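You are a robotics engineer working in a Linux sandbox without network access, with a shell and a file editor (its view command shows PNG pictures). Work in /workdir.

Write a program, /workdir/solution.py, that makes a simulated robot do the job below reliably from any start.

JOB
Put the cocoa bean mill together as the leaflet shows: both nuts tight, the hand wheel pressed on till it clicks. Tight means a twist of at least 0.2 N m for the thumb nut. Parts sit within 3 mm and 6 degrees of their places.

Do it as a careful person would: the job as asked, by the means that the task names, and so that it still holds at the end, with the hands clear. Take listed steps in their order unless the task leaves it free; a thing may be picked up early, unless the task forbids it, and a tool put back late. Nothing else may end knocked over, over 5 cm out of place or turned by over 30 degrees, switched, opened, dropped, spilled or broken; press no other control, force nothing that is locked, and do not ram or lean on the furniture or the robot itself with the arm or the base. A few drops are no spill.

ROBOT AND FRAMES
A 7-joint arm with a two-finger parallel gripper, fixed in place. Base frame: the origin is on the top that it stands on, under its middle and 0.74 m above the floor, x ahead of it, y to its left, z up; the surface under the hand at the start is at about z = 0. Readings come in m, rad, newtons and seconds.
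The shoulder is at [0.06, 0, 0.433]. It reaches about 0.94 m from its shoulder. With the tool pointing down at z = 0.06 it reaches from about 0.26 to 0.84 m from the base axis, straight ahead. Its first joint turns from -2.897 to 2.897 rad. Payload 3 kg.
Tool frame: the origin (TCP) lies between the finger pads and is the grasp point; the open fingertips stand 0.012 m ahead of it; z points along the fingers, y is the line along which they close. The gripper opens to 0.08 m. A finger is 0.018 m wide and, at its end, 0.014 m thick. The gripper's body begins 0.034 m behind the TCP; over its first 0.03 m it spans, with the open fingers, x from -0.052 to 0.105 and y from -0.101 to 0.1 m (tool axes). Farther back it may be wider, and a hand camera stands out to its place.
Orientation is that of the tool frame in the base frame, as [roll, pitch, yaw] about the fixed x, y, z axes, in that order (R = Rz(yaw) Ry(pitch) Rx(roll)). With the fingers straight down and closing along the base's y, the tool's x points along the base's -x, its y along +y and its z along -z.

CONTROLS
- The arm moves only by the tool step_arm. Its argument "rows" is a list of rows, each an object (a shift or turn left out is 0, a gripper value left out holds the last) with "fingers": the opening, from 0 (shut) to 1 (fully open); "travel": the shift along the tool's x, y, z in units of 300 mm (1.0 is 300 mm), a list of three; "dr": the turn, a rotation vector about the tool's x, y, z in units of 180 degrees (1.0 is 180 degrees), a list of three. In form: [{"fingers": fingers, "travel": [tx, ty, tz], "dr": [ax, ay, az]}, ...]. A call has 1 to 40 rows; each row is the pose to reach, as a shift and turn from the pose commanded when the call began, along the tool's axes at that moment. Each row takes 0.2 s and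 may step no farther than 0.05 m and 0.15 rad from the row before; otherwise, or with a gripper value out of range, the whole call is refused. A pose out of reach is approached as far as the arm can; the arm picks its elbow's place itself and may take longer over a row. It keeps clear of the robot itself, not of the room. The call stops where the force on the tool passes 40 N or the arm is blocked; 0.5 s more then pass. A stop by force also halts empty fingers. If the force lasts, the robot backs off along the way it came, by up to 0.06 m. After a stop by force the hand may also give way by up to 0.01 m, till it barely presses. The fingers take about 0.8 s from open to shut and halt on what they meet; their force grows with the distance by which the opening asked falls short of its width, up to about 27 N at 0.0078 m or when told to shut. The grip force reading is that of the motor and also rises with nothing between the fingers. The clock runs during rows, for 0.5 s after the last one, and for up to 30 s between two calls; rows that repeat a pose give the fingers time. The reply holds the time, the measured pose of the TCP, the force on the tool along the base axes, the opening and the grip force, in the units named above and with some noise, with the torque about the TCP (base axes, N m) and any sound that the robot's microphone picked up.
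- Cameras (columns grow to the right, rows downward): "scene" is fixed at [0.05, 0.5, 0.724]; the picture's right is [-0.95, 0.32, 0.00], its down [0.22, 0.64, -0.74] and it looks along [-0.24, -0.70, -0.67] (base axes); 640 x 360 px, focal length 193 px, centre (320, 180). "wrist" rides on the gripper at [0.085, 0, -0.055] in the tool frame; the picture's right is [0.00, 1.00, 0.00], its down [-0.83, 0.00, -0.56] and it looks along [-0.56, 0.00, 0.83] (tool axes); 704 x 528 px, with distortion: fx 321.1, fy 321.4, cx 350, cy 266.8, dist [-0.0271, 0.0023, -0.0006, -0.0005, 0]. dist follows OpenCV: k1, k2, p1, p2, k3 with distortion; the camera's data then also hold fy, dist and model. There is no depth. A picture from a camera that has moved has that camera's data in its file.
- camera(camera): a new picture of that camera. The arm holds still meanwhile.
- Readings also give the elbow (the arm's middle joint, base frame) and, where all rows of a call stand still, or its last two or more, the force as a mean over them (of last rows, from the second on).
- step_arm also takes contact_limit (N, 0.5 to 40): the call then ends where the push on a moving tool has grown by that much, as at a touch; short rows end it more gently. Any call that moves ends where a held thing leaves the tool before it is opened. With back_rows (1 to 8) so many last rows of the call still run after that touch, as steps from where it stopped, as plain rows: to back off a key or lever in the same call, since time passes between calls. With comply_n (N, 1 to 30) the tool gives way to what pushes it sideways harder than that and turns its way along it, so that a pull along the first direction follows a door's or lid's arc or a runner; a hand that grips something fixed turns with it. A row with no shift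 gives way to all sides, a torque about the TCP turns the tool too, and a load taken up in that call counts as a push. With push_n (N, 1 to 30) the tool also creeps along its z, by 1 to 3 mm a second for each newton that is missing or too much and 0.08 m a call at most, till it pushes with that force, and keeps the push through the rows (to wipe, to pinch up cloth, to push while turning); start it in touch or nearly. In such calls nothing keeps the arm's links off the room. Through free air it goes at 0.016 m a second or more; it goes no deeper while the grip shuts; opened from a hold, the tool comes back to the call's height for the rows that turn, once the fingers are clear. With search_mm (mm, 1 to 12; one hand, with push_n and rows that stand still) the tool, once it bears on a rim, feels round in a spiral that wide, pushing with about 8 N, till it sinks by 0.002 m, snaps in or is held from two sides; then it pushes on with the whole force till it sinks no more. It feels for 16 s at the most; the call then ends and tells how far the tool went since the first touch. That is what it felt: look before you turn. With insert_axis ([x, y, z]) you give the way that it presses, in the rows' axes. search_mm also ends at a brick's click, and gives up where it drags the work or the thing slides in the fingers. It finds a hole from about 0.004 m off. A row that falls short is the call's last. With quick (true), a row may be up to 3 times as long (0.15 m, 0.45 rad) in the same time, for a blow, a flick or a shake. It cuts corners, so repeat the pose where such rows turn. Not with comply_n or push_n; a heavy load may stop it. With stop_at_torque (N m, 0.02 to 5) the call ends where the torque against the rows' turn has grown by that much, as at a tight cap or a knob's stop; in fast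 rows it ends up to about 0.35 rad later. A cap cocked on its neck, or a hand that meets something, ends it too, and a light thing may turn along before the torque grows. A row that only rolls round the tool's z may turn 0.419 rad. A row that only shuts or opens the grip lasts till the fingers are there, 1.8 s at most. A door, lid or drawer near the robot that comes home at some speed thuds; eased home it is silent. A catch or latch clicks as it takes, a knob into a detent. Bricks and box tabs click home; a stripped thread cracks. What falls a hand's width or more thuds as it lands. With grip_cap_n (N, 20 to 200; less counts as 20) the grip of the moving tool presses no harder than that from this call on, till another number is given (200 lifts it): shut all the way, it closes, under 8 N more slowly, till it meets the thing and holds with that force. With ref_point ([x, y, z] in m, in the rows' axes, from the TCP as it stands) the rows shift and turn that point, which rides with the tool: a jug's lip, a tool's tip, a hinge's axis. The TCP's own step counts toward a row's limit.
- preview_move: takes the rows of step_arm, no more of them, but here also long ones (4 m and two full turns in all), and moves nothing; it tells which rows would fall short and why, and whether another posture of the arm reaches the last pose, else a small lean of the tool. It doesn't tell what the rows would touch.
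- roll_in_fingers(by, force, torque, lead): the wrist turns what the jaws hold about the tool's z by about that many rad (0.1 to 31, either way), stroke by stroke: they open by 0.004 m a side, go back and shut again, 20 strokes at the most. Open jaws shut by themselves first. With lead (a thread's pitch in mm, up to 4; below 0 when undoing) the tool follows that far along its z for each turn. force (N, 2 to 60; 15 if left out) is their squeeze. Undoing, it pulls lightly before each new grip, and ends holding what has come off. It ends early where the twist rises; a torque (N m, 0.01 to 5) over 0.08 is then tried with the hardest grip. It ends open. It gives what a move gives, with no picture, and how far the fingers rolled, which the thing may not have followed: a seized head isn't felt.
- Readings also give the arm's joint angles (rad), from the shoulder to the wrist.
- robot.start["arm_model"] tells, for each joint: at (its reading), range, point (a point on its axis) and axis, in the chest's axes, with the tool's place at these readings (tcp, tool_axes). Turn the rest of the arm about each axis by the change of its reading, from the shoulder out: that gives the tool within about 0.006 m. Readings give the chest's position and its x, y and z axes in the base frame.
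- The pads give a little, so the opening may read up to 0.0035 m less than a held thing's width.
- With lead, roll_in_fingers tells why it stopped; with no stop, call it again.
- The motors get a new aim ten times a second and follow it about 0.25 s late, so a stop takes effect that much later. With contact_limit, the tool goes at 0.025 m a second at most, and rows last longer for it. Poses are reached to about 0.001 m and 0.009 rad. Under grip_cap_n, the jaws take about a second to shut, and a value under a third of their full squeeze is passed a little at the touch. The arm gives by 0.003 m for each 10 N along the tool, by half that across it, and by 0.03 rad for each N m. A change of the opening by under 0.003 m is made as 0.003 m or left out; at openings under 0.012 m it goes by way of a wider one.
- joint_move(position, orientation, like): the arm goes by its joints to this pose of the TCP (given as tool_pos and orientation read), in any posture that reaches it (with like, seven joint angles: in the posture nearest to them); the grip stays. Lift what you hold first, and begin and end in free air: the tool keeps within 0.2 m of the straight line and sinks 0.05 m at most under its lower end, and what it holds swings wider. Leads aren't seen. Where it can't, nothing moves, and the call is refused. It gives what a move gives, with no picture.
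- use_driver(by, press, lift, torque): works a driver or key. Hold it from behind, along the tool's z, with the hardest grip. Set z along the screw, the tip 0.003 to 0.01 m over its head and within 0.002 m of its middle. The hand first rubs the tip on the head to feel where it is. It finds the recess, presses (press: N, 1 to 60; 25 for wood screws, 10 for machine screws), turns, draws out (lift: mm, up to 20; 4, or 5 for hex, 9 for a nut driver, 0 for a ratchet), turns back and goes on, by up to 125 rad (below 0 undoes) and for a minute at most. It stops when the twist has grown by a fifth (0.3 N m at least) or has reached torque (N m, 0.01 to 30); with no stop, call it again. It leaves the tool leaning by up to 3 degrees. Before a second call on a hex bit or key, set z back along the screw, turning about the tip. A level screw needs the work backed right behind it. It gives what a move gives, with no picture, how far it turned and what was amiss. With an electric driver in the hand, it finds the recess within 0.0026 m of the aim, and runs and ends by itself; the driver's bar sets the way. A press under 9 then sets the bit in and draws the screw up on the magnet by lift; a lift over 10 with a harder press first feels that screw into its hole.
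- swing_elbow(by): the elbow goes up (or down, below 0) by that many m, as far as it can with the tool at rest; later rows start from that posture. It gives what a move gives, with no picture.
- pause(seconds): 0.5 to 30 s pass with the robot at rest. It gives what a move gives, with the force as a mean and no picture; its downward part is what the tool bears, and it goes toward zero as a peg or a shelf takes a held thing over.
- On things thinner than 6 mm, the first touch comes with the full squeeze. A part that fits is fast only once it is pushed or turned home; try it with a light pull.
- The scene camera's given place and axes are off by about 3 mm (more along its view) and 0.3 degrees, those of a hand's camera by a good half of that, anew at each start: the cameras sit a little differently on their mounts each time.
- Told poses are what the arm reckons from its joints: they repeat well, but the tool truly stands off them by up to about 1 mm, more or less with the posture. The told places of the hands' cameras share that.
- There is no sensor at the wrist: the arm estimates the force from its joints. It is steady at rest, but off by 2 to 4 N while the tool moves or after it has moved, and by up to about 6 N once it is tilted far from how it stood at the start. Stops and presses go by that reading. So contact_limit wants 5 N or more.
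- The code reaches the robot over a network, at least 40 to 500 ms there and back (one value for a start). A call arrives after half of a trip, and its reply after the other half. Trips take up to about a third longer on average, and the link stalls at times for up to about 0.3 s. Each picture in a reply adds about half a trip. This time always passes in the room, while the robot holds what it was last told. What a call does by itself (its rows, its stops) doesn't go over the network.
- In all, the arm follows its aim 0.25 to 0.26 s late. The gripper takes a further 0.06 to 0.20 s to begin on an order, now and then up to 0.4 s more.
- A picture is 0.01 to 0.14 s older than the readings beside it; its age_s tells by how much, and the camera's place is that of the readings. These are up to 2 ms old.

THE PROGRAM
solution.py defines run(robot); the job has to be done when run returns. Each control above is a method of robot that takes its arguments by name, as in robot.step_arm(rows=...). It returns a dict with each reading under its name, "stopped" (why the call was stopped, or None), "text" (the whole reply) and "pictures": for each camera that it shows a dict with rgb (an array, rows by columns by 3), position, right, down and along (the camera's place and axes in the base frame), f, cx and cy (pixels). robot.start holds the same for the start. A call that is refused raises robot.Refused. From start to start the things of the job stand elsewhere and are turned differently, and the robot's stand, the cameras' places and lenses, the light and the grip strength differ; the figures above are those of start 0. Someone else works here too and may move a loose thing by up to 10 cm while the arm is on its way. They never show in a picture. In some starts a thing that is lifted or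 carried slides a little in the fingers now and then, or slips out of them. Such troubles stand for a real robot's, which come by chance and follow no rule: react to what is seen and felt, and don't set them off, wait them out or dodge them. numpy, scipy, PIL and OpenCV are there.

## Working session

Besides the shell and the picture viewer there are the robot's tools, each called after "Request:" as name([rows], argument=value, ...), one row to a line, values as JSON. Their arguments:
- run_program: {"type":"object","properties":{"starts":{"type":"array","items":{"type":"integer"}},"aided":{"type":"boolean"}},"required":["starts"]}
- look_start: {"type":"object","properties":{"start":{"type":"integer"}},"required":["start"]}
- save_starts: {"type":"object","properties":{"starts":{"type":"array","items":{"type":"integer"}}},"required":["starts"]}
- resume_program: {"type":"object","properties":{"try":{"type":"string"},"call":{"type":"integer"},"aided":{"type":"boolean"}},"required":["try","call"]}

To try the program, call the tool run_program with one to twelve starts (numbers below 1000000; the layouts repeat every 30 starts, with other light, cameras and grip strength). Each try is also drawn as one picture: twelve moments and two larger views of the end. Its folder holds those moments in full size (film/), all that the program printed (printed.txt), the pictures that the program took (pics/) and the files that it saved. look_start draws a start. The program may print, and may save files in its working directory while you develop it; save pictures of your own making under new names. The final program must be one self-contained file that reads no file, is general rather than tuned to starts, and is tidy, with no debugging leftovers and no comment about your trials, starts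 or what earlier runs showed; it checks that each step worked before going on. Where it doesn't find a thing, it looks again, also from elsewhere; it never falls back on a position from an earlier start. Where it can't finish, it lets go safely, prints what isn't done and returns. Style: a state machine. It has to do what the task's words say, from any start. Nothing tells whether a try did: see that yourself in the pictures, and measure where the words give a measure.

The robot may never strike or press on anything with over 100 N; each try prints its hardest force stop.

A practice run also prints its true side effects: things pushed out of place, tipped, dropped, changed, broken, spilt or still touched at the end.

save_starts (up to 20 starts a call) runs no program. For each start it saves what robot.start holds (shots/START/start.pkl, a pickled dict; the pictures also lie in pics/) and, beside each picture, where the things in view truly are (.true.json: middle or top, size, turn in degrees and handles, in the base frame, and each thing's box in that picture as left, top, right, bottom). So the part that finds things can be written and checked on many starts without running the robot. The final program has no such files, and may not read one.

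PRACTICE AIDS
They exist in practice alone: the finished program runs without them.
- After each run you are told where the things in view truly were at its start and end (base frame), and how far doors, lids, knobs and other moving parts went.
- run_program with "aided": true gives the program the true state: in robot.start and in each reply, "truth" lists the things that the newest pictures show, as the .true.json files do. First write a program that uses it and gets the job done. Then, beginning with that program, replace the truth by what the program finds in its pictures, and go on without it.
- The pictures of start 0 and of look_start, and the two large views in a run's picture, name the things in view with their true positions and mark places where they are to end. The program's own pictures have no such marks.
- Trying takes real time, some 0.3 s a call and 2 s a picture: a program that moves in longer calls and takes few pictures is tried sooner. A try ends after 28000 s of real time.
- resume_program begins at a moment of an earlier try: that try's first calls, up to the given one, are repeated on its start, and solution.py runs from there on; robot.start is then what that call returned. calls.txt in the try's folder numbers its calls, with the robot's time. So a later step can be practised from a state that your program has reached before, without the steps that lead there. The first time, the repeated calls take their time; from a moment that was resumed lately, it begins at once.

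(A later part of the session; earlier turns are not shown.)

```bash
cd /workdir && awk '/^\[choose\] right clamp/{f=1} f{print} /^\[choose\] left thumb/{exit}' runs/029_start130/log.txt | grep -v pause | cut -c1-200
```

```text
[choose] right clamp bar t=296 #157 real 326 
   plan clamp bar at [-74.9 -83.8   0. ] tilt 0 w16 o33 lean 0 cost 3.3 -> PARK [-222.9 -110.7   24.1] lean 10 cost 0.9
[approach] right clamp bar t=296 #157 real 329 
   #158 step_arm  -> [-50.8   0.2 140.4] F[-0.1 -0.9 -0.3] w33.4 
   #159 joint_move  -> [-100.5  -77.8  179.5] F[-1.5 -1.7 -1.6] w33.4 
   #160 joint_move  -> [-100.9  -78.   138.7] F[-0.3 -0.1 -1. ] w33.4 
   p034 see_thing 0.66 n176 at [-74.9 -84.9   0. ] moved [-0.  -1.1  0. ] rot [0.  0.  0.5]
   p034 see_thing 0.66 n176 at [-74.9 -84.9  -0.1] moved [-0.  -0.  -0.1] rot [-0. -0.  0.]
   #163 step_arm {'contact_limit': 10} -> [-100.5  -79.1   44.6] F[-0.5 -1.5 -0.4] w33.4 
   p035 see_thing 0.64 n296 at [-74.6 -85.    0. ] moved [ 0.3 -0.1  0. ] rot [ 0.   0.  -0.2]
   p035 see_thing 0.71 n293 at [-74.7 -85.1  -0.4] moved [-0.1 -0.1 -0.4] rot [-0. -0. -0.]
[pick] right clamp bar t=312 #165 real 342 
   #166 step_arm {'contact_limit': 8} -> [-100.   -79.    14.1] F[-1.3  0.   1.1] w33.4 
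   #167 step_arm  -> [-99.9 -79.1  14. ] F[-1.   0.1  1.1] w15.4 
[carry] right clamp bar t=318 #167 real 346 
   #168 step_arm  -> [-100.3  -79.    44.6] F[-1.7 -1.  -1.1] w15.4 
   #169 step_arm  -> [-223.4 -111.3   78.4] F[-2.2 -1.5 -0.7] w15.4 
   #170 step_arm {'contact_limit': 10} -> [-223.  -109.9   54. ] F[-0.7 -1.1 -0.9] w15.4 
[set_down] right clamp bar t=324 #170 real 353 
   p036 see_held 0.73 n226 at [27.8 -0.   2.1] moved [ 1.9 -0.   0.2] rot [ 0.   0.3 -0.6]
   #173 step_arm {'contact_limit': 6} -> [-223.  -110.5   23.6] F[-0.2  0.  -1.1] w15.4 
   #174 step_arm  -> [-223.  -110.5   23.6] F[-0.5  0.3  0.1] w24.4 
   #175 step_arm  -> [-223.  -110.5   54.4] F[-0.5  0.  -1.5] w24.4 
   #176 step_arm  -> [-223.  -111.1  149.1] F[-0.4 -0.7  0.1] w24.4 
[choose] right clamp bar t=334 #176 real 364 
   plan clamp bar at [-198.9 -120.4   12. ] tilt 0 w16 o28 lean 0 cost 0.9 -> mill [51.   0.  95.3] lean 0 cost 2.2
[approach] right clamp bar t=334 #176 real 365 
   #177 step_arm  -> [-222.7 -111.3  148.6] F[-0.7 -0.6 -0.1] w28.4 
   #178 joint_move  -> [-198.8 -120.2  140.8] F[-1.2 -0.9  0.3] w28.4 
   p037 see_thing 0.88 n124 at [-199.7 -120.2   12. ] moved [-0.9  0.2  0. ] rot [ 0. -0.  0.]
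   p037 see_thing 0.89 n124 at [-199.7 -120.2   12. ] moved [-0. -0.  0.] rot [-0. -0. -0.]
   #181 step_arm {'contact_limit': 10} -> [-199.7 -119.8   45.8] F[-0.3 -1.2  0.7] w28.4 
   p038 see_thing 0.85 n194 at [-199.1 -120.2   12. ] moved [ 0.6 -0.1  0. ] rot [-0.  0. -0.]
   p038 see_thing 0.85 n194 at [-199.1 -120.2   12. ] moved [-0.  0. -0.] rot [-0. -0. -0.]
[pick] right clamp bar t=345 #183 real 375 
   #184 step_arm {'contact_limit': 8} -> [-199.1 -120.5   15.7] F[-0.2 -0.6  0. ] w28.4 
   #185 step_arm  -> [-199.1 -120.5   15.9] F[ 0.2 -0.5  0. ] w15.4 
[carry] right clamp bar t=351 #185 real 379 
   #186 step_arm  -> [-199.  -120.4   45.1] F[ 0.   1.2 -1.6] w15.4 
   #187 step_arm  -> [ 51.6  -0.5 201.4] F[-0.6 -0.5 -0.7] w15.4 
   #188 step_arm  -> [ 50.3   0.9 169.7] F[ 0.  -1.1 -1.8] w15.4 out of reach, approached as far as the arm can: row 2 (row 2: joint 4 at its end (1 is at the shoulder); short by 0.006 m and 0.0 rad)
   REFUSED joint_move it found no way there; nothing moved
   #189 step_arm {'contact_limit': 10} -> [ 50.4   0.5 169. ] F[-1.8 -0.8 -0.5] w15.4 out of reach, approached as far as the arm can: row 1 (row 1: the arm would meet the robot's body; short by 0.004 
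   #190 step_arm {'contact_limit': 10} -> [ 50.4   0.5 169. ] F[-1.7 -0.8 -0.4] w15.4 out of reach, approached as far as the arm can: row 1 (row 1: the arm would meet the robot's body; short by 0.005 
[line_up] right clamp bar t=362 #190 real 393 
   #191 step_arm {'contact_limit': 10} -> [ 50.6   0.5 169. ] F[-1.8 -0.8 -0.5] w15.4 out of reach, approached as far as the arm can: row 1 (row 1: the arm would meet the robot's body; short by 0.004 
   #192 step_arm {'contact_limit': 10} -> [ 50.6   0.5 169. ] F[-1.7 -0.8 -0.5] w15.4 out of reach, approached as far as the arm can: row 1 (row 1: the arm would meet the robot's body; short by 0.004 
   p039 see_held 0.86 n129 at [-1.1  0.2 16.1] moved [-1.   0.2  0.2] rot [-0.1  0.2  0.6]
   p039 see_mill 0.54 n1154 at [0.5 0.5 0.2] moved [0.5 0.5 0.2] rot [-0. -0. -0.]
   #195 step_arm {'contact_limit': 10} -> [ 50.6   0.5 169. ] F[-1.7 -0.8 -0.6] w15.4 out of reach, approached as far as the arm can: row 1 (row 1: the arm would meet the robot's body; short by 0.005 
   #196 step_arm {'contact_limit': 10} -> [ 50.6   0.5 169. ] F[-1.9 -0.7 -0.5] w15.4 out of reach, approached as far as the arm can: row 1 (row 1: the arm would meet the robot's body; short by 0.005 
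   p040 see_held 0.86 n129 at [-1.1  0.1 16.1] moved [-0. -0. -0.] rot [-0.  0.  0.]
   p040 see_mill 0.55 n1155 at [0.5 0.5 0.2] moved [-0.   0.1  0. ] rot [-0. -0.  0.]
[insert] right clamp bar t=369 #198 real 404 
   #199 step_arm {'contact_limit': 10} -> [ 50.6   0.5 169. ] F[-1.8 -0.9 -0.7] w15.4 out of reach, approached as far as the arm can: row 2 (row 2: the arm would meet the robot's body; short by 0.004 
   #200 step_arm {'contact_limit': 10} -> [ 50.6   0.5 169. ] F[-1.8 -0.8 -0.5] w15.4 out of reach, approached as far as the arm can: row 2 (row 2: the arm would meet the robot's body; short by 0.005 
   #201 step_arm {'push_n': 10, 'search_mm': 3, 'insert_axis': [0.004, 0.004, 1.0]} -> [ 50.4   0.4 167.8] F[-1.2 -1.7 -2.2] w15.4 out of reach, approached as far as the arm can: row 1, 2, 3 (row 1: t
   depth left 71.6
[back_out] right clamp bar t=386 #201 real 421 the part does not go in
[line_up] right clamp bar t=386 #201 real 421 
   #202 step_arm {'contact_limit': 10} -> [ 50.4   0.4 167.8] F[-1.2 -1.6 -2.1] w15.4 out of reach, approached as far as the arm can: row 1 (row 1: the arm would meet the robot's body; short by 0.005 
   #203 step_arm {'contact_limit': 10} -> [ 50.4   0.4 167.8] F[-1.1 -1.6 -2.1] w15.4 out of reach, approached as far as the arm can: row 1 (row 1: the arm would meet the robot's body; short by 0.005 
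   p041 see_held 0.84 n129 at [-1.1  0.2 16.2] moved [0. 0. 0.] rot [-0.1 -0.1 -0. ]
   p041 see_mill 0.55 n1154 at [0.3 0.6 0.3] moved [-0.2  0.1  0. ] rot [-0. -0.  0.]
   #206 step_arm {'contact_limit': 10} -> [ 50.4   0.4 167.8] F[-1.3 -1.7 -2.1] w15.4 out of reach, approached as far as the arm can: row 1 (row 1: the arm would meet the robot's body; short by 0.005 
   #207 step_arm {'contact_limit': 10} -> [ 50.4   0.4 167.8] F[-1.3 -1.7 -2.1] w15.4 out of reach, approached as far as the arm can: row 1 (row 1: the arm would meet the robot's body; short by 0.005 
   p042 see_held 0.87 n129 at [-1.   0.2 16.1] moved [ 0.  -0.  -0.1] rot [-0.1  0.1  0. ]
   p042 see_mill 0.53 n1154 at [0.3 0.6 0.2] moved [-0. -0. -0.] rot [-0.  0.  0.]
[insert] right clamp bar t=393 #209 real 432 
   #210 step_arm {'contact_limit': 10} -> [ 50.4   0.4 167.8] F[-1.3 -1.6 -2.2] w15.4 out of reach, approached as far as the arm can: row 2 (row 2: the arm would meet the robot's body; short by 0.005 
   #211 step_arm {'contact_limit': 10} -> [ 50.4   0.4 167.8] F[-1.2 -1.4 -2.2] w15.4 out of reach, approached as far as the arm can: row 2 (row 2: the arm would meet the robot's body; short by 0.005 
   #212 step_arm {'push_n': 10, 'search_mm': 3, 'insert_axis': [0.003, 0.004, 1.0]} -> [ 50.4   0.4 167.8] F[-1.2 -1.6 -2.1] w15.4 out of reach, approached as far as the arm can: row 1, 2, 3 (row 1: t
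   depth left 71.6
[back_out] right clamp bar t=410 #212 real 450 the part does not go in
[line_up] right clamp bar t=410 #212 real 450 
   #213 step_arm {'contact_limit': 10} -> [ 50.4   0.4 167.8] F[-1.2 -1.5 -2. ] w15.4 out of reach, approached as far as the arm can: row 1 (row 1: the arm would meet the robot's body; short by 0.005 
   #214 step_arm {'contact_limit': 10} -> [ 50.4   0.4 167.8] F[-1.1 -1.5 -2. ] w15.4 out of reach, approached as far as the arm can: row 1 (row 1: the arm would meet the robot's body; short by 0.005 
   p043 see_held 0.88 n129 at [-1.   0.2 16.1] moved [ 0.  0. -0.] rot [-0.  0. -0.]
   p043 see_mill 0.52 n1153 at [0.3 0.6 0.3] moved [ 0.1 -0.1  0. ] rot [-0.  0.  0.]
   #217 step_arm {'contact_limit': 10} -> [ 50.4   0.4 167.8] F[-1.2 -1.6 -2. ] w15.4 out of reach, approached as far as the arm can: row 1 (row 1: the arm would meet the robot's body; short by 0.005 
   #218 step_arm {'contact_limit': 10} -> [ 50.4   0.4 167.8] F[-1.2 -1.6 -2.1] w15.4 out of reach, approached as far as the arm can: row 1 (row 1: the arm would meet the robot's body; short by 0.005 
   p044 see_held 0.88 n129 at [-1.   0.2 16.1] moved [-0.   0.   0.1] rot [-0.  -0.1 -0. ]
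   p044 see_mill 0.54 n1154 at [0.3 0.6 0.3] moved [-0.   0.1  0. ] rot [-0. -0.  0.]
[insert] right clamp bar t=417 #220 real 461 
   #221 step_arm {'contact_limit': 10} -> [ 50.4   0.4 167.8] F[-1.2 -1.5 -2.1] w15.4 out of reach, approached as far as the arm can: row 2 (row 2: the arm would meet the robot's body; short by 0.005 
   #222 step_arm {'contact_limit': 10} -> [ 50.4   0.4 167.8] F[-1.1 -1.5 -2.1] w15.4 out of reach, approached as far as the arm can: row 2 (row 2: the arm would meet the robot's body; short by 0.005 
   #223 step_arm {'push_n': 10, 'search_mm': 3, 'insert_axis': [0.003, 0.004, 1.0]} -> [ 50.4   0.4 167.8] F[-1.2 -1.6 -2. ] w15.4 out of reach, approached as far as the arm can: row 1, 2, 3 (row 1: t
   depth left 71.5
[back_out] right clamp bar t=433 #223 real 479 the part does not go in
[set_aside] right clamp bar t=433 #223 real 479 
   #224 step_arm  -> [ 50.4   0.4 167.8] F[-1.2 -1.5 -2.1] w15.4 out of reach, approached as far as the arm can: row 1 (row 1: joint 4 at its end (1 is at the shoulder); short by 0.014 m and 0.0 rad)
[carry] right clamp bar t=434 #224 real 480 
   #225 step_arm  -> [-202.4 -117.7   74.8] F[-1.1 -0.7 -0.4] w15.4 
   #226 joint_move  -> [-202.6 -118.1   76.6] F[-2.2 -1.1 -1.6] w15.4 
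   #227 step_arm {'contact_limit': 10} -> [-201.7 -118.    51.2] F[-1.6  0.3 -1.7] w15.4 
[set_down] right clamp bar t=442 #227 real 490 
   p045 see_held 0.65 n129 at [-0.8  0.2 16.2] moved [ 0.2 -0.   0.1] rot [ 0.1 -0.4 -0. ]
   #230 step_arm {'contact_limit': 6} -> [-202.3 -118.2   21. ] F[-0.7  0.3  0.7] w15.4 stopped in row 13: TOUCH
   #231 step_arm  -> [-202.2 -118.1   21. ] F[-0.6  0.1  0.9] w24.4 
   #232 step_arm  -> [-202.1 -118.4   51.9] F[-1.7 -0.6 -0.4] w24.4 
   #233 step_arm  -> [-202.  -118.5  145.7] F[-0.8  0.2 -1.7] w24.4 
[choose] right clamp bar t=453 #233 real 500 
   plan clamp bar at [-200.3 -119.9    0. ] tilt 0 w16 o28 lean 0 cost 0.9 -> mill [51.   0.  95.3] lean 0 cost 2.2
[approach] right clamp bar t=453 #233 real 501 
   #234 step_arm  -> [-202.1 -118.4  145.6] F[-0.7  0.3 -1.6] w28.4 
   #235 joint_move  -> [-200.1 -119.9  140. ] F[-1.3 -0.8 -0.8] w28.4 
   p046 see_thing 0.88 n124 at [-200.2 -119.8    0. ] moved [0.1 0.1 0. ] rot [-0. -0.  0.]
   p046 see_thing 0.88 n124 at [-200.2 -119.8   -0. ] moved [ 0. -0. -0.] rot [ 0.  0. -0.]
   #238 step_arm {'contact_limit': 10} -> [-200.8 -119.6   46.4] F[-1.9  0.   1. ] w28.4 
   p047 see_thing 0.84 n194 at [-200.3 -119.6    0. ] moved [-0.1  0.2  0. ] rot [-0. -0. -0.]
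   p047 see_thing 0.83 n194 at [-200.4 -119.5    0.2] moved [-0.1  0.1  0.2] rot [-0.  0. -0.]
[pick] right clamp bar t=464 #240 real 510 
   #241 step_arm {'contact_limit': 8} -> [-200.6 -119.7   15.6] F[-1.3  0.3  0.3] w28.4 
   #242 step_arm  -> [-200.5 -118.6   15.7] F[-0.5  0.2  0.9] w15.4 
[carry] right clamp bar t=470 #242 real 513 
   #243 step_arm  -> [-200.8 -119.5   45. ] F[-1.2 -0.3 -1.3] w15.4 
   #244 step_arm  -> [-200.5 -117.8   84.4] F[-0.1 -1.  -1.5] w15.4 
   #245 step_arm  -> [ 50.9  -0.  202.8] F[-1.5 -1.8 -0.5] w15.4 
   #246 step_arm  -> [ 50.3   1.  162.4] F[-1.1 -1.4 -1.1] w15.4 
   #247 step_arm {'contact_limit': 10} -> [ 50.9  -0.5 137.1] F[-0.1 -0.5 -1.2] w15.4 
[line_up] right clamp bar t=485 #247 real 530 
   #248 step_arm {'contact_limit': 10} -> [ 50.8  -0.8 137.9] F[-0.9 -1.2 -1.9] w15.4 
   p048 see_held 0.77 n130 at [-1.2  0.1 17.2] moved [-0.3  0.1  1.5] rot [-0.2  0.5  0.7]
   p048 see_mill 0.52 n1231 at [-0.6 -0.  -0.2] moved [-0.6 -0.  -0.2] rot [-0.1  0.1  0. ]
   #251 step_arm {'contact_limit': 10} -> [ 51.3  -1.1 130.4] F[-0.2 -0.5 -1. ] w15.4 
   p049 see_held 0.78 n130 at [-0.8  0.1 16.9] moved [ 0.4  0.  -0.3] rot [-0.1  0.2  0.2]
   p049 see_mill 0.51 n1259 at [-0.5 -0.2 -0.1] moved [ 0.1 -0.2  0.1] rot [-0.  0. -0.]
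[insert] right clamp bar t=491 #253 real 539 
   #254 step_arm {'contact_limit': 10} -> [51.3 -1.  96.7] F[-0.7 -0.2  0.9] w15.4 stopped in row 16: TOUCH
   depth left 0.2
[release] right clamp bar t=496 #254 real 545 
   #255 step_arm  -> [51.3 -1.  96.6] F[-0.9 -0.1  0.4] w21.4 
[check] right clamp bar t=498 #255 real 548 
   p050 see_mill 0.52 n1342 at [-0.6 -0.  -0. ] moved [-0.1  0.2  0.1] rot [ 0.1 -0.  -0. ]
   p050 see_on_mill 0.89 n183 at [50.7  0.2 80. ] moved [0.2 0.1 0.2] rot [-0.3  0.2  0.3]
[next_step] right clamp bar t=499 #257 real 550 
   #258 step_arm  -> [ 51.2  -1.1 137.6] F[-1.5 -1.2 -0.8] w21.4 
   #259 step_arm  -> [ 51.6  -0.2 140.6] F[-1.5 -1.1 -0.7] w21.4 
[choose] left thumb nut t=503 #259 real 552 
```

```bash
cd /workdir && cat src/f_kin.py src/g_body.py src/h_arm.py
```

```text
# --------------------------------------------------------------------------
# The arm's kinematics (all functions take many postures at once)
# --------------------------------------------------------------------------

class Kinematics:
    """The arm's chain, worked back to the posture in which all joints read zero."""

    JOINT_MARGIN = 0.05
    LEAST_ELBOW = 0.53
    MOST_ELBOW = 2.98
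    HAND_LENGTH, WRIST_REACH = 0.207, 0.807

    def __init__(self, start):
        model = start['arm_model']
        points = np.array(model['point']) + start['chest position']
        axes = unit(model['axis'])
        tool = transform(np.add(model['tcp'], start['chest position']), np.array(model['tool_axes']).T)
        for i in reversed(range(7)):
            undo = shift(*points[i]) @ turn(axes[i], -model['at'][i]) @ shift(*-points[i])
            tool = undo @ tool
            points[i + 1:], axes[i + 1:] = apply(undo, points[i + 1:]), axes[i + 1:] @ undo[:3, :3].T
        u, _, vt = np.linalg.svd(tool[:3, :3])
        self.tool = transform(tool[:3, 3], u @ vt)
        self.points, self.axes, self.shoulder = points, axes, points[0]
        self.skew = np.array([np.cross(np.eye(3), a) for a in axes])
        self.low, self.high = np.array(model['range']).T + np.array([[1], [-1]]) * self.JOINT_MARGIN
        self.low[3], self.high[3] = self.LEAST_ELBOW, self.MOST_ELBOW

    def links(self, q):
        """How each of the seven links has moved from the zero posture: (n, 7, 4, 4)."""
        q = np.atleast_2d(q)[:, :, None, None]
        rot = np.eye(3) + np.sin(q) * self.skew + (1 - np.cos(q)) * (self.skew @ self.skew)
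        moves = np.zeros(rot.shape[:2] + (4, 4))
        moves[..., :3, :3], moves[..., 3, 3] = rot, 1
        moves[..., :3, 3] = self.points - np.einsum('njab,jb->nja', rot, self.points)
        for i in range(1, 7):
            moves[:, i] = moves[:, i - 1] @ moves[:, i]
        return moves

    def forward(self, q):
        return self.links(q)[:, 6] @ self.tool

    def awkwardness(self, q):
        """Least with the elbow up, the forearm unrolled and all joints far from their ends."""
        room = np.minimum(q - self.low, self.high - q)
        return 0.6 * q[..., 2] ** 2 + 0.08 * q[..., 4] ** 2 + np.sum(np.maximum(0, 1 - room / 0.35) ** 2, -1)

    def solve(self, goals, seeds, rounds=40, relax=True):
        """Damped least squares from the seeds; gives the postures and which of them reach their goals."""
        q = np.array(seeds, float)
        for n in range(rounds + 1):
            links = self.links(q)
            tool = links[:, 6] @ self.tool
            off = Rotation.from_matrix(goals[:, :3, :3] @ tool[:, :3, :3].transpose(0, 2, 1)).as_rotvec()
            error = np.c_[goals[:, :3, 3] - tool[:, :3, 3], 0.25 * off]
            if n == rounds:
                return q, np.linalg.norm(error, axis=1) < 0.3 * MM
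            axes = np.einsum('njab,jb->nja', links[..., :3, :3], self.axes)
            points = np.einsum('njab,jb->nja', links[..., :3, :3], self.points) + links[..., :3, 3]
            jac = np.concatenate([np.cross(axes, tool[:, None, :3, 3] - points), 0.25 * axes], 2)
            wish = np.zeros_like(q)
            if relax and n < rounds - 8:
                wish = np.maximum(0, 1 - (q - self.low) / 0.35) - np.maximum(0, 1 - (self.high - q) / 0.35)
                wish = 0.15 * wish - q * (0, 0, 0.15, 0, 0.02, 0, 0)
            for _ in range(2):
                rest = error - np.einsum('njk,nj->nk', jac, wish)
                gram = jac.transpose(0, 2, 1) @ jac + np.eye(6) * (1e-5 + 0.02 * np.sum(error ** 2, 1))[:, None, None]
                step = wish + (jac @ np.linalg.solve(gram, rest[..., None]))[..., 0]
                pinned = ((q <= self.low) & (step < 0)) | ((q >= self.high) & (step > 0))
                if not pinned.any():
                    break
                jac, wish = jac * ~pinned[..., None], wish * ~pinned
            step /= np.maximum(1, np.abs(step).max(1, keepdims=True) / 0.4)
            q = np.clip(q + step, self.low, self.high)

    def wrists(self, goals):
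        """From the shoulder to the wrist, for poses of the tool."""
        return goals[:, :3, 3] - self.HAND_LENGTH * goals[:, :3, 2] - self.shoulder

    def may_reach(self, goals):
        return np.linalg.norm(self.wrists(goals), axis=1) < self.WRIST_REACH

    def postures(self, goals):
        """Several postures for each goal: (n, k, 7), and which of them reach it."""
        goals = np.asarray(goals)
        wrist = self.wrists(goals)
        seeds = np.tile([0, 0.3, 0, 2.0, 0, 0.8, 0], (len(goals), 6, 1))
        seeds[..., 0] = np.arctan2(wrist[:, 1], wrist[:, 0])[:, None]
        far = np.clip((np.linalg.norm(wrist, axis=1) - 0.55) / 0.2, 0, 1)[:, None]
        seeds[..., 1], seeds[..., 3] = 0.3 + 1.1 * far, 2.0 - 1.1 * far
        seeds[..., 4] = 0, 0, 1.3, 1.3, -1.3, -1.3
        seeds[..., 6] = -2.4, 0.8, -2.9, 0.0, -1.6, 1.3
        q, reached = self.solve(np.repeat(goals, 6, 0), seeds.reshape(-1, 7))
        reached &= np.abs(q[:, 2]) < 1.3
        return q.reshape(-1, 6, 7), reached.reshape(-1, 6)


# --------------------------------------------------------------------------
# The robot's own body, in mm
# --------------------------------------------------------------------------

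WIDEST = 0.08
RELEASE_SLACK = 0.0025

# The gripper without its fingers, in the tool's axes, with 3 mm to spare.
HAND = Boxes.around([box(-24, 24, -105, 105, -55, -31.5), box(-34, 34, -106, 106, -108, -55),
                     box(-56, -29, -20, 20, -80, -38), box(63, 110, -19, 19, -83, -42),
                     box(25, 75, -11, 11, -99, -59), box(-25, 25, -97, 103, -159, -105)])

# Balls round the arm's links at the zero posture: link, x, y, z, radius.
ARM_BALLS = np.array([
    (2, 60, 0, 620, 70), (2, 70, 0, 700, 75), (3, 142, 45, 749, 75), (3, 142, -45, 749, 75), (3, 70, 0, 830, 75),
    (4, 60, 0, 900, 65), (4, 60, 45, 975, 55), (4, 60, 75, 1055, 50), (4, 60, 72, 1133, 68),
    (5, 60, 0, 1133, 62), (5, 16, 0, 1128, 62), (5, -28, 0, 1115, 60), (5, -28, 0, 1165, 54),
    (6, -28, 0, 1205, 54)], float)

# The stand's plate, foot and pole, and the arm's column, in the base frame.
STAND = Shape({BLACK: [box(-202, 148, -131, 216, 67, 101.5), box(-115, 115, -80, 80, 0, 66),
                       box(-80, 80, -115, 115, 0, 66), box(-205, -135, 135, 205, 100, 1400),
                       box(-95, 135, -95, 95, 100, 330)]})


def fingers(opening):
    inner = opening / MM / 2
    return mirrored([box(-9, 9, inner, inner + 14.5, -7, 12), box(-10.5, 10.5, inner + 3, inner + 26.5, -34, -7)], 1)


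def gripper(opening, load=None):
    """The boxes of the hand, its fingers and what they hold."""
    return Boxes.joined([HAND, Boxes.around(fingers(opening))] + ([] if load is None else [load]))


def finger_outlines(opening):
    """The convex pieces of both fingers as they look in a picture."""
    def level(z, inner, outer, half):
        return box(-half, half, opening / MM / 2 + inner, opening / MM / 2 + outer, z, z)
    pieces = [np.vstack([level(12.5, -0.3, 12.5, 9.3), level(-6.5, -0.3, 15, 9.3)]),
              np.vstack([level(-5, 4, 15.5, 9.5), level(-24, 10, 27, 11), level(-36, 10, 27, 11)]),
              np.vstack([level(-24, 8, 27, 11), level(-45, -2, 27, 11)])]
    return [piece * MM for piece in mirrored(pieces, 1)]


# --------------------------------------------------------------------------
# Driving the arm
# --------------------------------------------------------------------------

class Slipped(Exception):
    """What the fingers held has left them."""


class Arm:
    """The robot's controls in terms of poses, with its latest readings."""

    ROW_TIME, MOST_ROWS = 0.2, 40
    GENTLE = 0.012

    def __init__(self, robot):
        self.robot = robot
        self.kinematics = Kinematics(robot.start)
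        self.mount = np.zeros(6)
        self.held_width, self.heard = None, ''
        self.note(robot.start)
        self.camera = inverse(self.pose) @ View(robot.start['pictures']['wrist']).told

    def note(self, reply):
        """Takes in a reply; tells whether the call ran to its end."""
        self.pose = transform(reply['tool_pos'], Rotation.from_euler('xyz', reply['orientation']).as_matrix())
        self.q, self.width = np.array(reply['joint angles']), reply['grip_width']
        text = reply.get('text', '')
        self.heard += ''.join(line for line in text.splitlines() if line.startswith('heard'))
        if self.held_width is not None and ('left the tool' in text or self.width < 0.7 * self.held_width - MM):
            self.held_width = None
            raise Slipped
        return reply.get('stopped') is None

    def send(self, steps, opening=None, **options):
        """Runs steps, given as transforms from the pose at the call's start."""
        rows = [{'travel': (step[:3, 3] / 0.3).tolist(), 'dr': (rotvec_of(step) / np.pi).tolist()} for step in steps]
        if opening is not None:
            for row in rows:
                row['fingers'] = float(np.clip(opening / WIDEST, 0, 1))
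        return self.note(self.robot.step_arm(rows=rows, **options))

    def glide(self, *goals, speed=0.15, **options):
        """Moves the tool along straight lines through the goals; tells whether nothing stopped it."""
        path = [self.pose]
        for goal in goals:
            distance, angle = gap(path[-1], goal)
            count = int(max(distance / (speed * self.ROW_TIME), angle / 0.14)) + 1
            path += [blend(path[-1], goal, (i + 1) / count) for i in range(count)]
        for first in range(0, len(path) - 1, self.MOST_ROWS):
            steps = inverse(path[first]) @ np.array(path[first + 1:first + 1 + self.MOST_ROWS])
            if not self.send(steps, **options):
                return False
        return True

    def creep(self, *goals, speed=0.025, limit=10):
        """Like glide, but slowly, and it ends at a touch. It makes up for an aim that a push has left astray."""
        slowly = functools.partial(self.glide, speed=speed, contact_limit=limit)
        return slowly(*goals) and (gap(self.pose, goals[-1])[0] < 0.003 or slowly(goals[-1]))

    def press(self, direction, force, search):
        """Pushes along a direction, feeling round for a hole that many mm wide, till the tool sinks no more."""
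        self.send([np.eye(4)] * 3, push_n=force, search_mm=search, insert_axis=(direction @ self.pose[:3, :3]).tolist())

    def screw(self, angle, pitch, torque):
        """Rolls what is between the fingers along its thread; tells whether that ended at the torque."""
        self.held_width = None
        reply = self.robot.roll_in_fingers(by=angle, force=15, torque=torque, lead=np.sign(angle) * pitch / MM)
        return not self.note(reply) and 'torque asked' in reply['stopped']

    def swing(self, q):
        """Goes to a posture by the joints; tells whether it got there."""
        goal = self.kinematics.forward(q)[0]
        angles = Rotation.from_matrix(goal[:3, :3]).as_euler('xyz')
        reply = self.robot.joint_move(position=goal[:3, 3].tolist(), orientation=angles.tolist(), like=q.tolist())
        return self.note(reply) and self.is_at(goal)

    def bear(self, a, b):
        """Takes the tool the way that the joints would from posture a to b, at the even pace that suits a load."""
        poses = self.kinematics.forward(np.linspace(a, b, 200))
        rows = np.cumsum([0] + [max(d / 0.029, a / 0.135) for d, a in map(gap, poses, poses[1:])])
        stops = np.searchsorted(rows, np.linspace(0, rows[-1], int(rows[-1] * 1.1) + 2)[1:] - 1e-9)
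        return self.glide(*poses[stops], speed=0.17) and self.is_at(poses[-1])

    def is_at(self, goal):
        distance, angle = gap(self.pose, goal)
        return distance < 0.01 and angle < 0.1

    def grip(self, opening):
        self.held_width = None
        self.send([np.eye(4)] * 2, opening)

    def take_hold(self, width):
        """Shuts the fingers; tells whether they have met a thing of that width."""
        self.grip(0.0)
        if -0.003 < self.width - width < 0.0017:
            self.held_width = self.width
        return self.held_width is not None

    def view_of(self, reply):
        """The reply's picture from the hand, with the fingers masked out."""
        view = View(reply['pictures']['wrist'], self.mount)
        self.pose = view.told @ inverse(self.camera)
        view.hide([apply(self.pose, piece) for piece in finger_outlines(self.width)])
        return view

    def look(self):
        return self.view_of(self.robot.camera(camera='wrist'))

    def steady_look(self):
        self.note(self.robot.pause(seconds=0.5))
        return self.look()


# --------------------------------------------------------------------------
# Planning postures and ways that keep clear of things
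# --------------------------------------------------------------------------

# Nothing that stands on the table, the leaflet aside, is as high as this.
SAFE_LEVEL = 0.125


class Reach:
    """The tool's way to a working pose: straight from `above` to `ready`, and straight on to `work`."""

    def __init__(self, index, poses, postures, cost):
        self.index, self.cost = index, cost
        self.work, self.ready, self.above = poses
        self.ready_posture, self.above_posture = postures

    def move(self, change):
        self.work, self.ready, self.above = change @ self.work, change @ self.ready, change @ self.above


class Load:
    """A part's boxes, its pose for each working pose, what it has to keep clear of, and by how much.

    The open hand, as it comes or goes without the part, has to keep clear of the part's `walls` at its `lies`.
    """

    def __init__(self, boxes, poses, obstacles, least, walls=None, lies=None):
        self.boxes, self.poses, self.obstacles, self.least = boxes, poses, obstacles, least
        self.walls, self.lies = walls, poses if lies is None else lies


def tightness(room):
    return 200 * np.maximum(0, 0.008 - room)


class Planner:
    """Plans for the arm with a given gripper body among given obstacles."""

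    def __init__(self, arm, body, obstacles):
        self.arm, self.kinematics, self.body, self.obstacles = arm, arm.kinematics, body, obstacles

    def hand_clearance(self, poses):
        return self.obstacles.clearance(self.body, poses)

    def arm_clearance(self, q):
        links = self.kinematics.links(q)[:, ARM_BALLS[:, 0].astype(int)]
        balls = np.einsum('nkab,kb->nka', links[..., :3, :3], ARM_BALLS[:, 1:4] * MM) + links[..., :3, 3]
        gaps = self.obstacles.distances(balls.reshape(-1, 3)).min(1).reshape(len(links), -1) - ARM_BALLS[:, 4] * MM
        return np.minimum(gaps.min(1), Boxes.FAR)

    def clearance(self, q):
        return np.minimum(self.arm_clearance(q), self.hand_clearance(self.kinematics.forward(q)))

    def postures(self, goals):
        """The best posture for each goal, and its cost: infinite where no posture keeps the links clear."""
        q, reached = self.kinematics.postures(goals)
        room = np.full(reached.shape, -1.0)
        if reached.any():
            room[reached] = self.arm_clearance(q[reached])
        cost = self.kinematics.awkwardness(q) + 0.03 * np.sum((q - self.arm.q) ** 2, 2)
        cost = np.where(room > 0, cost + 40 * np.maximum(0, 0.02 - room), np.inf)
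        best = np.arange(len(q)), cost.argmin(1)
        return q[best], cost[best]

    def follow(self, q, goals):
        """Carries postures on to nearby goals; tells which get there with the links clear."""
        moved, reached = self.kinematics.solve(np.asarray(goals), q, rounds=14, relax=False)
        return moved, reached & (np.abs(moved - q).max(1) < 1.0) & (self.arm_clearance(moved) > 0)

    def is_open(self, a, b, spare=0.02):
        """Whether the joints can go straight from a to b, with room to spare except near the ends."""
        q = np.linspace(a, b, int(np.abs(b - a).max() / 0.02) + 5)
        places = self.kinematics.forward(q)[:, :3, 3]
        room = self.clearance(q)
        start, end = (room[i] - MM + 0.15 * np.linalg.norm(places - places[i], axis=1) for i in (0, -1))
        return bool(np.all(room >= np.minimum(spare, np.minimum(start, end))))

    def raised(self, q, height):
        """A posture like q with the tool higher; where it has to, it also goes in or out, or tilts."""
        pose = self.kinematics.forward(q)[0]
        inward = unit((self.kinematics.shoulder - pose[:3, 3]) * (1, 1, 0))
        attitudes = [rotation(tilt * np.cross(inward, Z_AXIS)) @ pose[:3, :3] for tilt in (0, 0.25, -0.25)]
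        goals = [transform(pose[:3, 3] + height * (Z_AXIS + share * inward), attitude)
                 for attitude in attitudes for share in (0, 0.5, -0.5, 1, -1)]
        moved, good = self.follow(np.tile(q, (len(goals), 1)), goals)
        good &= self.clearance(moved) > min(0.012, self.clearance(q)[0] - MM)
        return moved[good.argmax()] if good.any() and height > 0 else q

    def ways(self, goal, detours=60):
        """Open ways to a posture as lists of postures: the lowest first, and then detours by some other posture."""
        start = self.arm.q
        heights = (0, 0.04, 0.09, 0.16, 0.26)
        ups = [q for q in (self.raised(start, h) for h in heights) if self.is_open(start, q, 0.008)]
        downs = [q for q in (self.raised(goal, h) for h in heights) if self.is_open(q, goal, 0.008)]
        pairs = sorted(itertools.product(range(len(ups)), range(len(downs))), key=lambda p: (max(p), sum(p)))
        for i, j in pairs:
            if self.is_open(ups[i], downs[j]):
                yield [ups[i], downs[j], goal]
        middle, chance = (start + goal) / 2, np.random.default_rng(0)
        high = np.r_[middle[0], -0.1, 0, 2.1, 0, 1.0, middle[6]]
        for share in np.linspace(0.05, 1, detours):
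            via = middle + min(1, 2 * share) * (high - middle) + 0.6 * share * chance.normal(size=7)
            via = np.clip(via, self.kinematics.low, self.kinematics.high)
            if self.clearance(via)[0] > 0.02:
                up = next((q for q in ups if self.is_open(q, via)), None)
                down = None if up is None else next((q for q in downs if self.is_open(via, q)), None)
                if down is not None:
                    yield [up, via, down, goal]

    def legs(self, a, b):
        """Cuts a move into legs over which the tool strays little from a straight line."""
        places = self.kinematics.forward(np.linspace(a, b, 9))[:, :3, 3]
        stray = np.linalg.norm(places - np.linspace(places[0], places[-1], 9), axis=1).max()
        if stray < 0.14 and places[:, 2].min() > min(places[0, 2], places[-1, 2]) - 0.03:
            return [(a, b)] if np.abs(b - a).max() > 0.003 else []
        return self.legs(a, (a + b) / 2) + self.legs((a + b) / 2, b)

    def go(self, a, b):
        """Goes over one leg: by the joints if the hand is empty, else by rows, in which the elbow may stray."""
        arm = self.arm
        with contextlib.suppress(arm.robot.Refused):
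            if arm.held_width is None and np.abs(a - arm.q).max() < 0.2:
                return arm.swing(b)
        arrived = arm.bear(a, b)
        with contextlib.suppress(arm.robot.Refused):
            if arrived and np.abs(b - arm.q).max() > 0.2 and self.is_open(arm.q, b):
                return arm.swing(b)
        return arrived

    def travel(self, goal):
        """Takes the arm to a posture; tells whether it got there."""
        for attempt in range(3):
            way = next(itertools.islice(self.ways(goal), attempt, None), None)
            if way is None:
                return False
            if all(self.go(*leg) for a, b in zip([self.arm.q] + way, way) for leg in self.legs(a, b)):
                return True
        return False

    def ranked(self, goals, costs, least):
        """The indices of the goals that the hand has room at, the best first and in batches, with their costs."""
        order = np.flatnonzero(np.isfinite(costs) & self.kinematics.may_reach(goals))
        order = order[np.argsort(costs[order])]
        for first in range(0, len(order), 600):
            some = order[first:first + 600]
            room = self.hand_clearance(goals[some])
            some, room = some[room > least], room[room > least]
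            some = some[np.argsort(costs[some] + tightness(room))]
            yield from (some[i:i + 60] for i in range(0, len(some), 60))

    def visit(self, goals, costs):
        """Goes to the best of several poses; tells whether it got to one."""
        goals = np.asarray(goals)
        for batch in self.ranked(goals, costs, 0.008):
            q, cost = self.postures(goals[batch])
            if any(np.isfinite(cost[i]) and self.travel(q[i]) for i in np.argsort(cost + costs[batch])[:3]):
                return True
        return False

    def reach(self, works, costs, leads, load, least):
        """The best Reach to any of the working poses, with `ready` at the shifts `leads` from them, or None."""
        leads = np.broadcast_to(leads, (len(works), 3))
        for batch in self.ranked(works, costs, least):
            q, cost = self.postures(works[batch])
            q, good = self.follow(q, displaced(works[batch], leads[batch]))
            good &= np.isfinite(cost)
            for slant in (0, 0.8, -0.6) if good.any() else ():
                chosen = batch[good]
                moves = self.ways_out(works[chosen], leads[chosen], slant, load.boxes.lowest(load.poses[chosen]))
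                reach = self.best_way_out(chosen, works, moves, q[good], cost[good] + costs[chosen], load, least)
                if reach is not None:
                    return reach
        return None

    def ways_out(self, works, leads, slant, load_levels):
        """Ten shifts from each working pose: three to `ready`, and six up from there at a slant from the shoulder."""
        height = np.maximum(0, SAFE_LEVEL - leads[:, 2] - np.minimum(self.body.lowest(works), load_levels))
        outward = unit((works[:, :3, 3] - self.kinematics.shoulder) * (1, 1, 0))
        rises = height[:, None] * (Z_AXIS + slant * outward)
        shares = np.arange(10)[:, None]
        return np.minimum(shares / 3, 1) * leads[:, None] + np.maximum((shares - 3) / 6, 0) * rises[:, None]

    def best_way_out(self, chosen, works, moves, q, costs, load, least):
        """The best Reach along the moves from the chosen working poses, or None."""
        path = displaced(works[chosen, None], moves)
        room = self.hand_clearance(path.reshape(-1, 4, 4)).reshape(-1, 10).min(1)
        load_room = load.obstacles.clearance(load.boxes, displaced(load.poses[chosen, None], moves).reshape(-1, 4, 4))
        high, good = self.follow(q, path[:, -1])
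        good &= (room > least) & (load_room.reshape(-1, 10).min(1) > load.least)
        if load.walls is not None:
            passing = np.linalg.inv(load.lies[chosen, None]) @ path
            good &= load.walls.clearance(self.body, passing.reshape(-1, 4, 4)).reshape(-1, 10).min(1) > 0.5 * MM
        whirl = 3 * np.maximum(0, np.abs(high - q).max(1) - 0.45)
        costs = np.where(good, costs + 0.3 * self.kinematics.awkwardness(high) + whirl + tightness(room), np.inf)
        i = costs.argmin()
        return Reach(chosen[i], path[i, [0, 3, -1]], (q[i], high[i]), costs[i]) if good[i] else None
```

```bash
cd /workdir && cat src/k_plan.py; grep -c "robot's body" runs/02[1-9]*/log.txt | grep -v ":0"; grep -c "REFUSED" runs/02[1-9]*/log.txt | grep -v ":0"; grep -c "at its end" runs/02[1-9]*/log.txt | grep -v ":0"
```

```text
# --------------------------------------------------------------------------
# Choosing how to take a part and where to bring it
# --------------------------------------------------------------------------

PARKING_SLACK = 0.004
LEANING_TOOLS = np.array([pointing_down(lean) for lean in LEANS])


def releases(kind, helds, width):
    """For each way of holding a part and each of LEANS: the tool's height for setting it down, and the cost.

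    A part that does not end upright costs most; it also costs to let it topple or fall the last bit.
    """
    parts = LEANING_TOOLS @ helds[:, None]
    ups = parts[..., 2, :3]
    part_depth = -np.min(ups @ kind.tips.T, -1) - parts[..., 2, 3]
    hand_depth = TABLE_GAP - gripper(width + 2 * PARKING_SLACK).lowest(LEANING_TOOLS)
    drop, ends = np.maximum(0, hand_depth - part_depth), kind.settled(ups)
    tilt, fall = kind.tilt(ends), np.arccos(np.clip(np.sum(ends * ups, -1), -1, 1))
    lie = maximum_filter1d(np.where(tilt < 0.1, 0, 4 + 2 * tilt), 5, mode='nearest')
    return part_depth + drop, np.where(drop < 0.015, lie + 150 * drop + fall + 0.6 * np.abs(LEANS), np.inf)


class Plan:
    """A thing to move: the Reach for taking it, how the fingers then hold it, and the Reach for putting it down."""

    def __init__(self, thing, grasps, take):
        self.thing, self.take, self.put, self.to_mill, self.setbacks = thing, take, None, False, 0
        self.held, self.width, self.opening = grasps.helds[take.index], grasps.width, grasps.opening


class Chooser:
    """Weighs the grasps of a part by how well the arm gets to them, on the table and at the mill."""

    HOVER = 0.03
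    NO_TABLE = -1.0
    ASIDES = (0.0, 0.011, 0.022)

    def __init__(self, arm, room):
        self.arm, self.room = arm, room
        self.spoilt = []

    def misgivings(self, works):
        """What it costs to try working poses that are like ones that have failed; after two failures, too much."""
        failures = sum(np.linalg.norm((works - pose)[:, :3] * (0.02, 0.02, 0.02, 1), axis=(1, 2)) < 0.008
                       for pose in self.spoilt)
        return np.where(failures < 2, 3.0 * failures, np.inf)

    def taking(self, thing, groups, without=()):
        """The best Plan for taking a thing by any of the groups of grasps, from above or along the fingers; or None."""
        without, boxes, best = [thing, *without], thing.kind.shape.boxes, None
        obstacles, around = self.room.obstacles(without), self.room.obstacles(without, self.NO_TABLE)
        least = min(around.clearance(boxes, thing.pose[None])[0] - MM, 2 * MM)
        for grasps in groups:
            planner = Planner(self.arm, gripper(grasps.opening), obstacles)
            poses = np.broadcast_to(thing.pose, grasps.works.shape)
            load = Load(boxes, poses, around, least, thing.kind.walls, grasps.lies)
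            for leads, extra in ((Z_AXIS, 0.0), (-grasps.works[:, :3, 2], 1.0)):
                costs = grasps.costs + extra + self.misgivings(grasps.works)
                costs[costs > (np.inf if best is None else best.take.cost - 0.5)] = np.inf
                take = planner.reach(grasps.works, costs, self.HOVER * leads, load, 1.5 * MM)
                if take is not None and (best is None or take.cost < best.take.cost):
                    best = Plan(thing, grasps, take)
        return best

    def fitting(self, step, thing, hold, without=()):
        """The best Reach for fitting a part in a hold, or None."""
        room, without = self.room, [thing, *without]
        way = room.mill[:3, :3] @ step.way
        parts = shift(*(step.short * way)) @ room.mill @ step.aim @ step.kind.twins
        works = parts @ hold.tool
        costs = np.where(leaning(works) < 1.65, 0.6 * leaning(works), np.inf) + self.misgivings(works)
        load = Load(step.kind.shape.boxes, parts, room.obstacles(without, self.NO_TABLE, False), MM, step.kind.walls)
        planner = Planner(self.arm, gripper(hold.width + 2 * RELEASE_SLACK), room.obstacles(without))
        return planner.reach(works, costs, (step.entry - step.short + 0.012) * way, load, 0.3 * MM)

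    def pushing(self, step, thing):
        """The best Reach for pushing a part home by its near end with an edge of the shut fingers, or None."""
        end = self.room.mill @ step.seat @ shift(0, step.kind.shape.low[1], 0.013)
        works, costs = [], []
        for tilt, quarter in itertools.product(np.radians(np.arange(15, 76, 1.5)), range(4)):
            tool = turn(X_AXIS, tilt) @ turn(Z_AXIS, quarter * np.pi / 2) @ pointing_down(0)
            tips = apply(tool, oblong(9, 13, 12) * MM)
            works.append(end @ shift(*-tips[np.argsort(tips[:, 1])[2:]].mean(0)) @ tool)
            costs.append(abs(tilt - 0.4) + (quarter % 2 == 0))
        works, obstacles = np.array(works), self.room.obstacles([thing])
        lead = (step.short + step.slack + 0.003) * self.room.mill[:3, :3] @ step.way
        load = Load(Boxes.around(fingers(0)), works, obstacles, MM)
        return Planner(self.arm, gripper(0), obstacles).reach(works, np.array(costs), lead, load, 0.3 * MM)

    def free_spots(self, thing, count=5):
        """Places on bare table, at an easy reach and well away from all else, each with its cost."""
        spots, around = self.room.bare, self.room.obstacles([thing], self.NO_TABLE)
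        room = Boxes.joined([around, LANES.moved(self.room.mill)]).distances(spots + 0.06 * Z_AXIS).min(1)
        cost = (25 * np.maximum(0, 0.14 - room) + 30 * (np.linalg.norm(spots, axis=1) - 0.52) ** 2
                + 2 * np.linalg.norm(spots - thing.middle, axis=1))
        cost[around.distances(spots).min(1) < thing.kind.shape.radius + 0.015] = np.inf
        for _ in range(count):
            if np.isfinite(cost).any():
                spot = spots[cost.argmin()]
                yield spot, cost.min()
                cost[np.linalg.norm(spots - spot, axis=1) < 0.07] = np.inf

    def parking(self, thing, held, width, holds=()):
        """The best Reach for setting a held part down, or None. If it ends upright, one of the holds gets at it."""
        kind, works, costs = thing.kind, [], []
        (heights,), (prices,) = releases(kind, held[None], width)
        for (spot, cost), yaw, i in itertools.product(self.free_spots(thing), np.arange(16) * np.pi / 8,
                                                      np.flatnonzero(prices < prices.min() + 2)):
            tool = flat_pose(0, 0, yaw, heights[i]) @ LEANING_TOOLS[i]
            works.append(shift(*(spot - apply(tool @ held, kind.shape.centre))[:2]) @ tool)
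            costs.append(cost + 2 * prices[i])
        works, costs = np.reshape(works, (-1, 4, 4)), np.array(costs)
        planner = Planner(self.arm, gripper(min(WIDEST, width + 2 * PARKING_SLACK)), self.room.obstacles([thing]))
        load = Load(kind.shape.boxes, works @ held, self.room.obstacles([thing], self.NO_TABLE), 0.005, kind.walls)
        for _ in range(10):
            put = planner.reach(works, costs, self.HOVER * Z_AXIS, load, MM)
            if put is None:
                return None
            after = Thing(kind, kind.at_rest(put.work @ held))
            if (not holds or kind.tilt(after.pose[2, :3]) > 0.1
                    or any(self.taking(after, hold.grasps(kind, after.pose), [thing]) for hold in holds[:2])):
                return put
            costs[np.abs(works[:, :3, 1] - put.work[:3, 1]).max(1) < 0.01] = np.inf
        return None

    @staticmethod
    def pinches(thing, aside):
        """The groups of grasps for moving a thing, with the cost of setting it down again added."""
        for pinch, offset in itertools.product(thing.kind.pinches, {aside, -aside}):
            for grasps in pinch.grasps(thing.kind, thing.pose, offset):
                helds, index = np.unique(np.round(grasps.helds, 4) + 0.0, axis=0, return_inverse=True)
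                grasps.costs = grasps.costs + 2 * releases(thing.kind, helds, grasps.width)[1].min(1)[index.ravel()]
                yield grasps

    def moving(self, thing, holds=()):
        """The best Plan for bringing a thing to a better place on the table or nearer to upright, or None."""
        for aside in self.ASIDES:
            plan = self.taking(thing, self.pinches(thing, aside))
            if plan is not None:
                plan.put = self.parking(thing, plan.held, plan.width, holds)
                if plan.put is not None:
                    return plan
        return None

    def usable_holds(self, step, thing, without=()):
        """The holds in which a part can be brought to its seat."""
        return (hold for hold in step.kind.holds if self.fitting(step, thing, hold, without) is not None)

    def direct(self, step):
        """The best Plan for taking a step's part straight to its seat, or None."""
        best, best_cost = None, np.inf
        for hold, thing in itertools.product(step.kind.holds, self.room.of_kind(step.kind)):
            plan = self.taking(thing, hold.grasps(thing.kind, thing.pose)) if hold.cost + 0.5 < best_cost else None
            if plan is not None and plan.take.cost < best_cost:
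                plan.put, plan.to_mill = self.fitting(step, thing, hold), True
                if plan.put is not None and plan.take.cost + plan.put.cost < best_cost:
                    best, best_cost = plan, plan.take.cost + plan.put.cost
        return best

    def detour(self, step):
        """The best Plan for taking a step's part to a better place, or None."""
        holds = {thing: list(self.usable_holds(step, thing)) for thing in self.room.of_kind(step.kind)}
        plans = [self.moving(thing, holds[thing]) for thing in holds if holds[thing]]
        return min(filter(None, plans), key=lambda plan: plan.take.cost, default=None)

    def clearing(self, step):
        """A Plan for taking away a part that keeps the hand from a step's part or from its seat, or None."""
        for thing in self.room.of_kind(step.kind):
            groups = [grasps for aside in self.ASIDES for grasps in self.pinches(thing, aside)]

            def is_free(without):
                return (any(self.usable_holds(step, thing, without))
                        and any(self.taking(thing, [grasps], without) for grasps in groups))

            blocking = [t for t in self.room.loose if t is not thing and t.kind not in (RESTS, DRIVE, IDLE)]
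            blocking.sort(key=lambda t: -t.kind.shape.radius)
            if is_free(blocking):
                for other in list(blocking):
                    if is_free([t for t in blocking if t is not other]):
                        blocking.remove(other)
                plan = next(filter(None, map(self.moving, blocking)), None)
                if plan is not None:
                    return plan
        return None
runs/021_start70/log.txt:16
runs/025_start83/log.txt:6
runs/027_start101/log.txt:4
runs/029_start130/log.txt:23
runs/029_start131/log.txt:10
runs/021_start70/log.txt:55
runs/022_start70/log.txt:786
runs/022_start73/log.txt:1
runs/022_start76/log.txt:9
runs/025_start100/log.txt:3
runs/029_start130/log.txt:3
runs/025_start83/log.txt:8
runs/029_start130/log.txt:2
```

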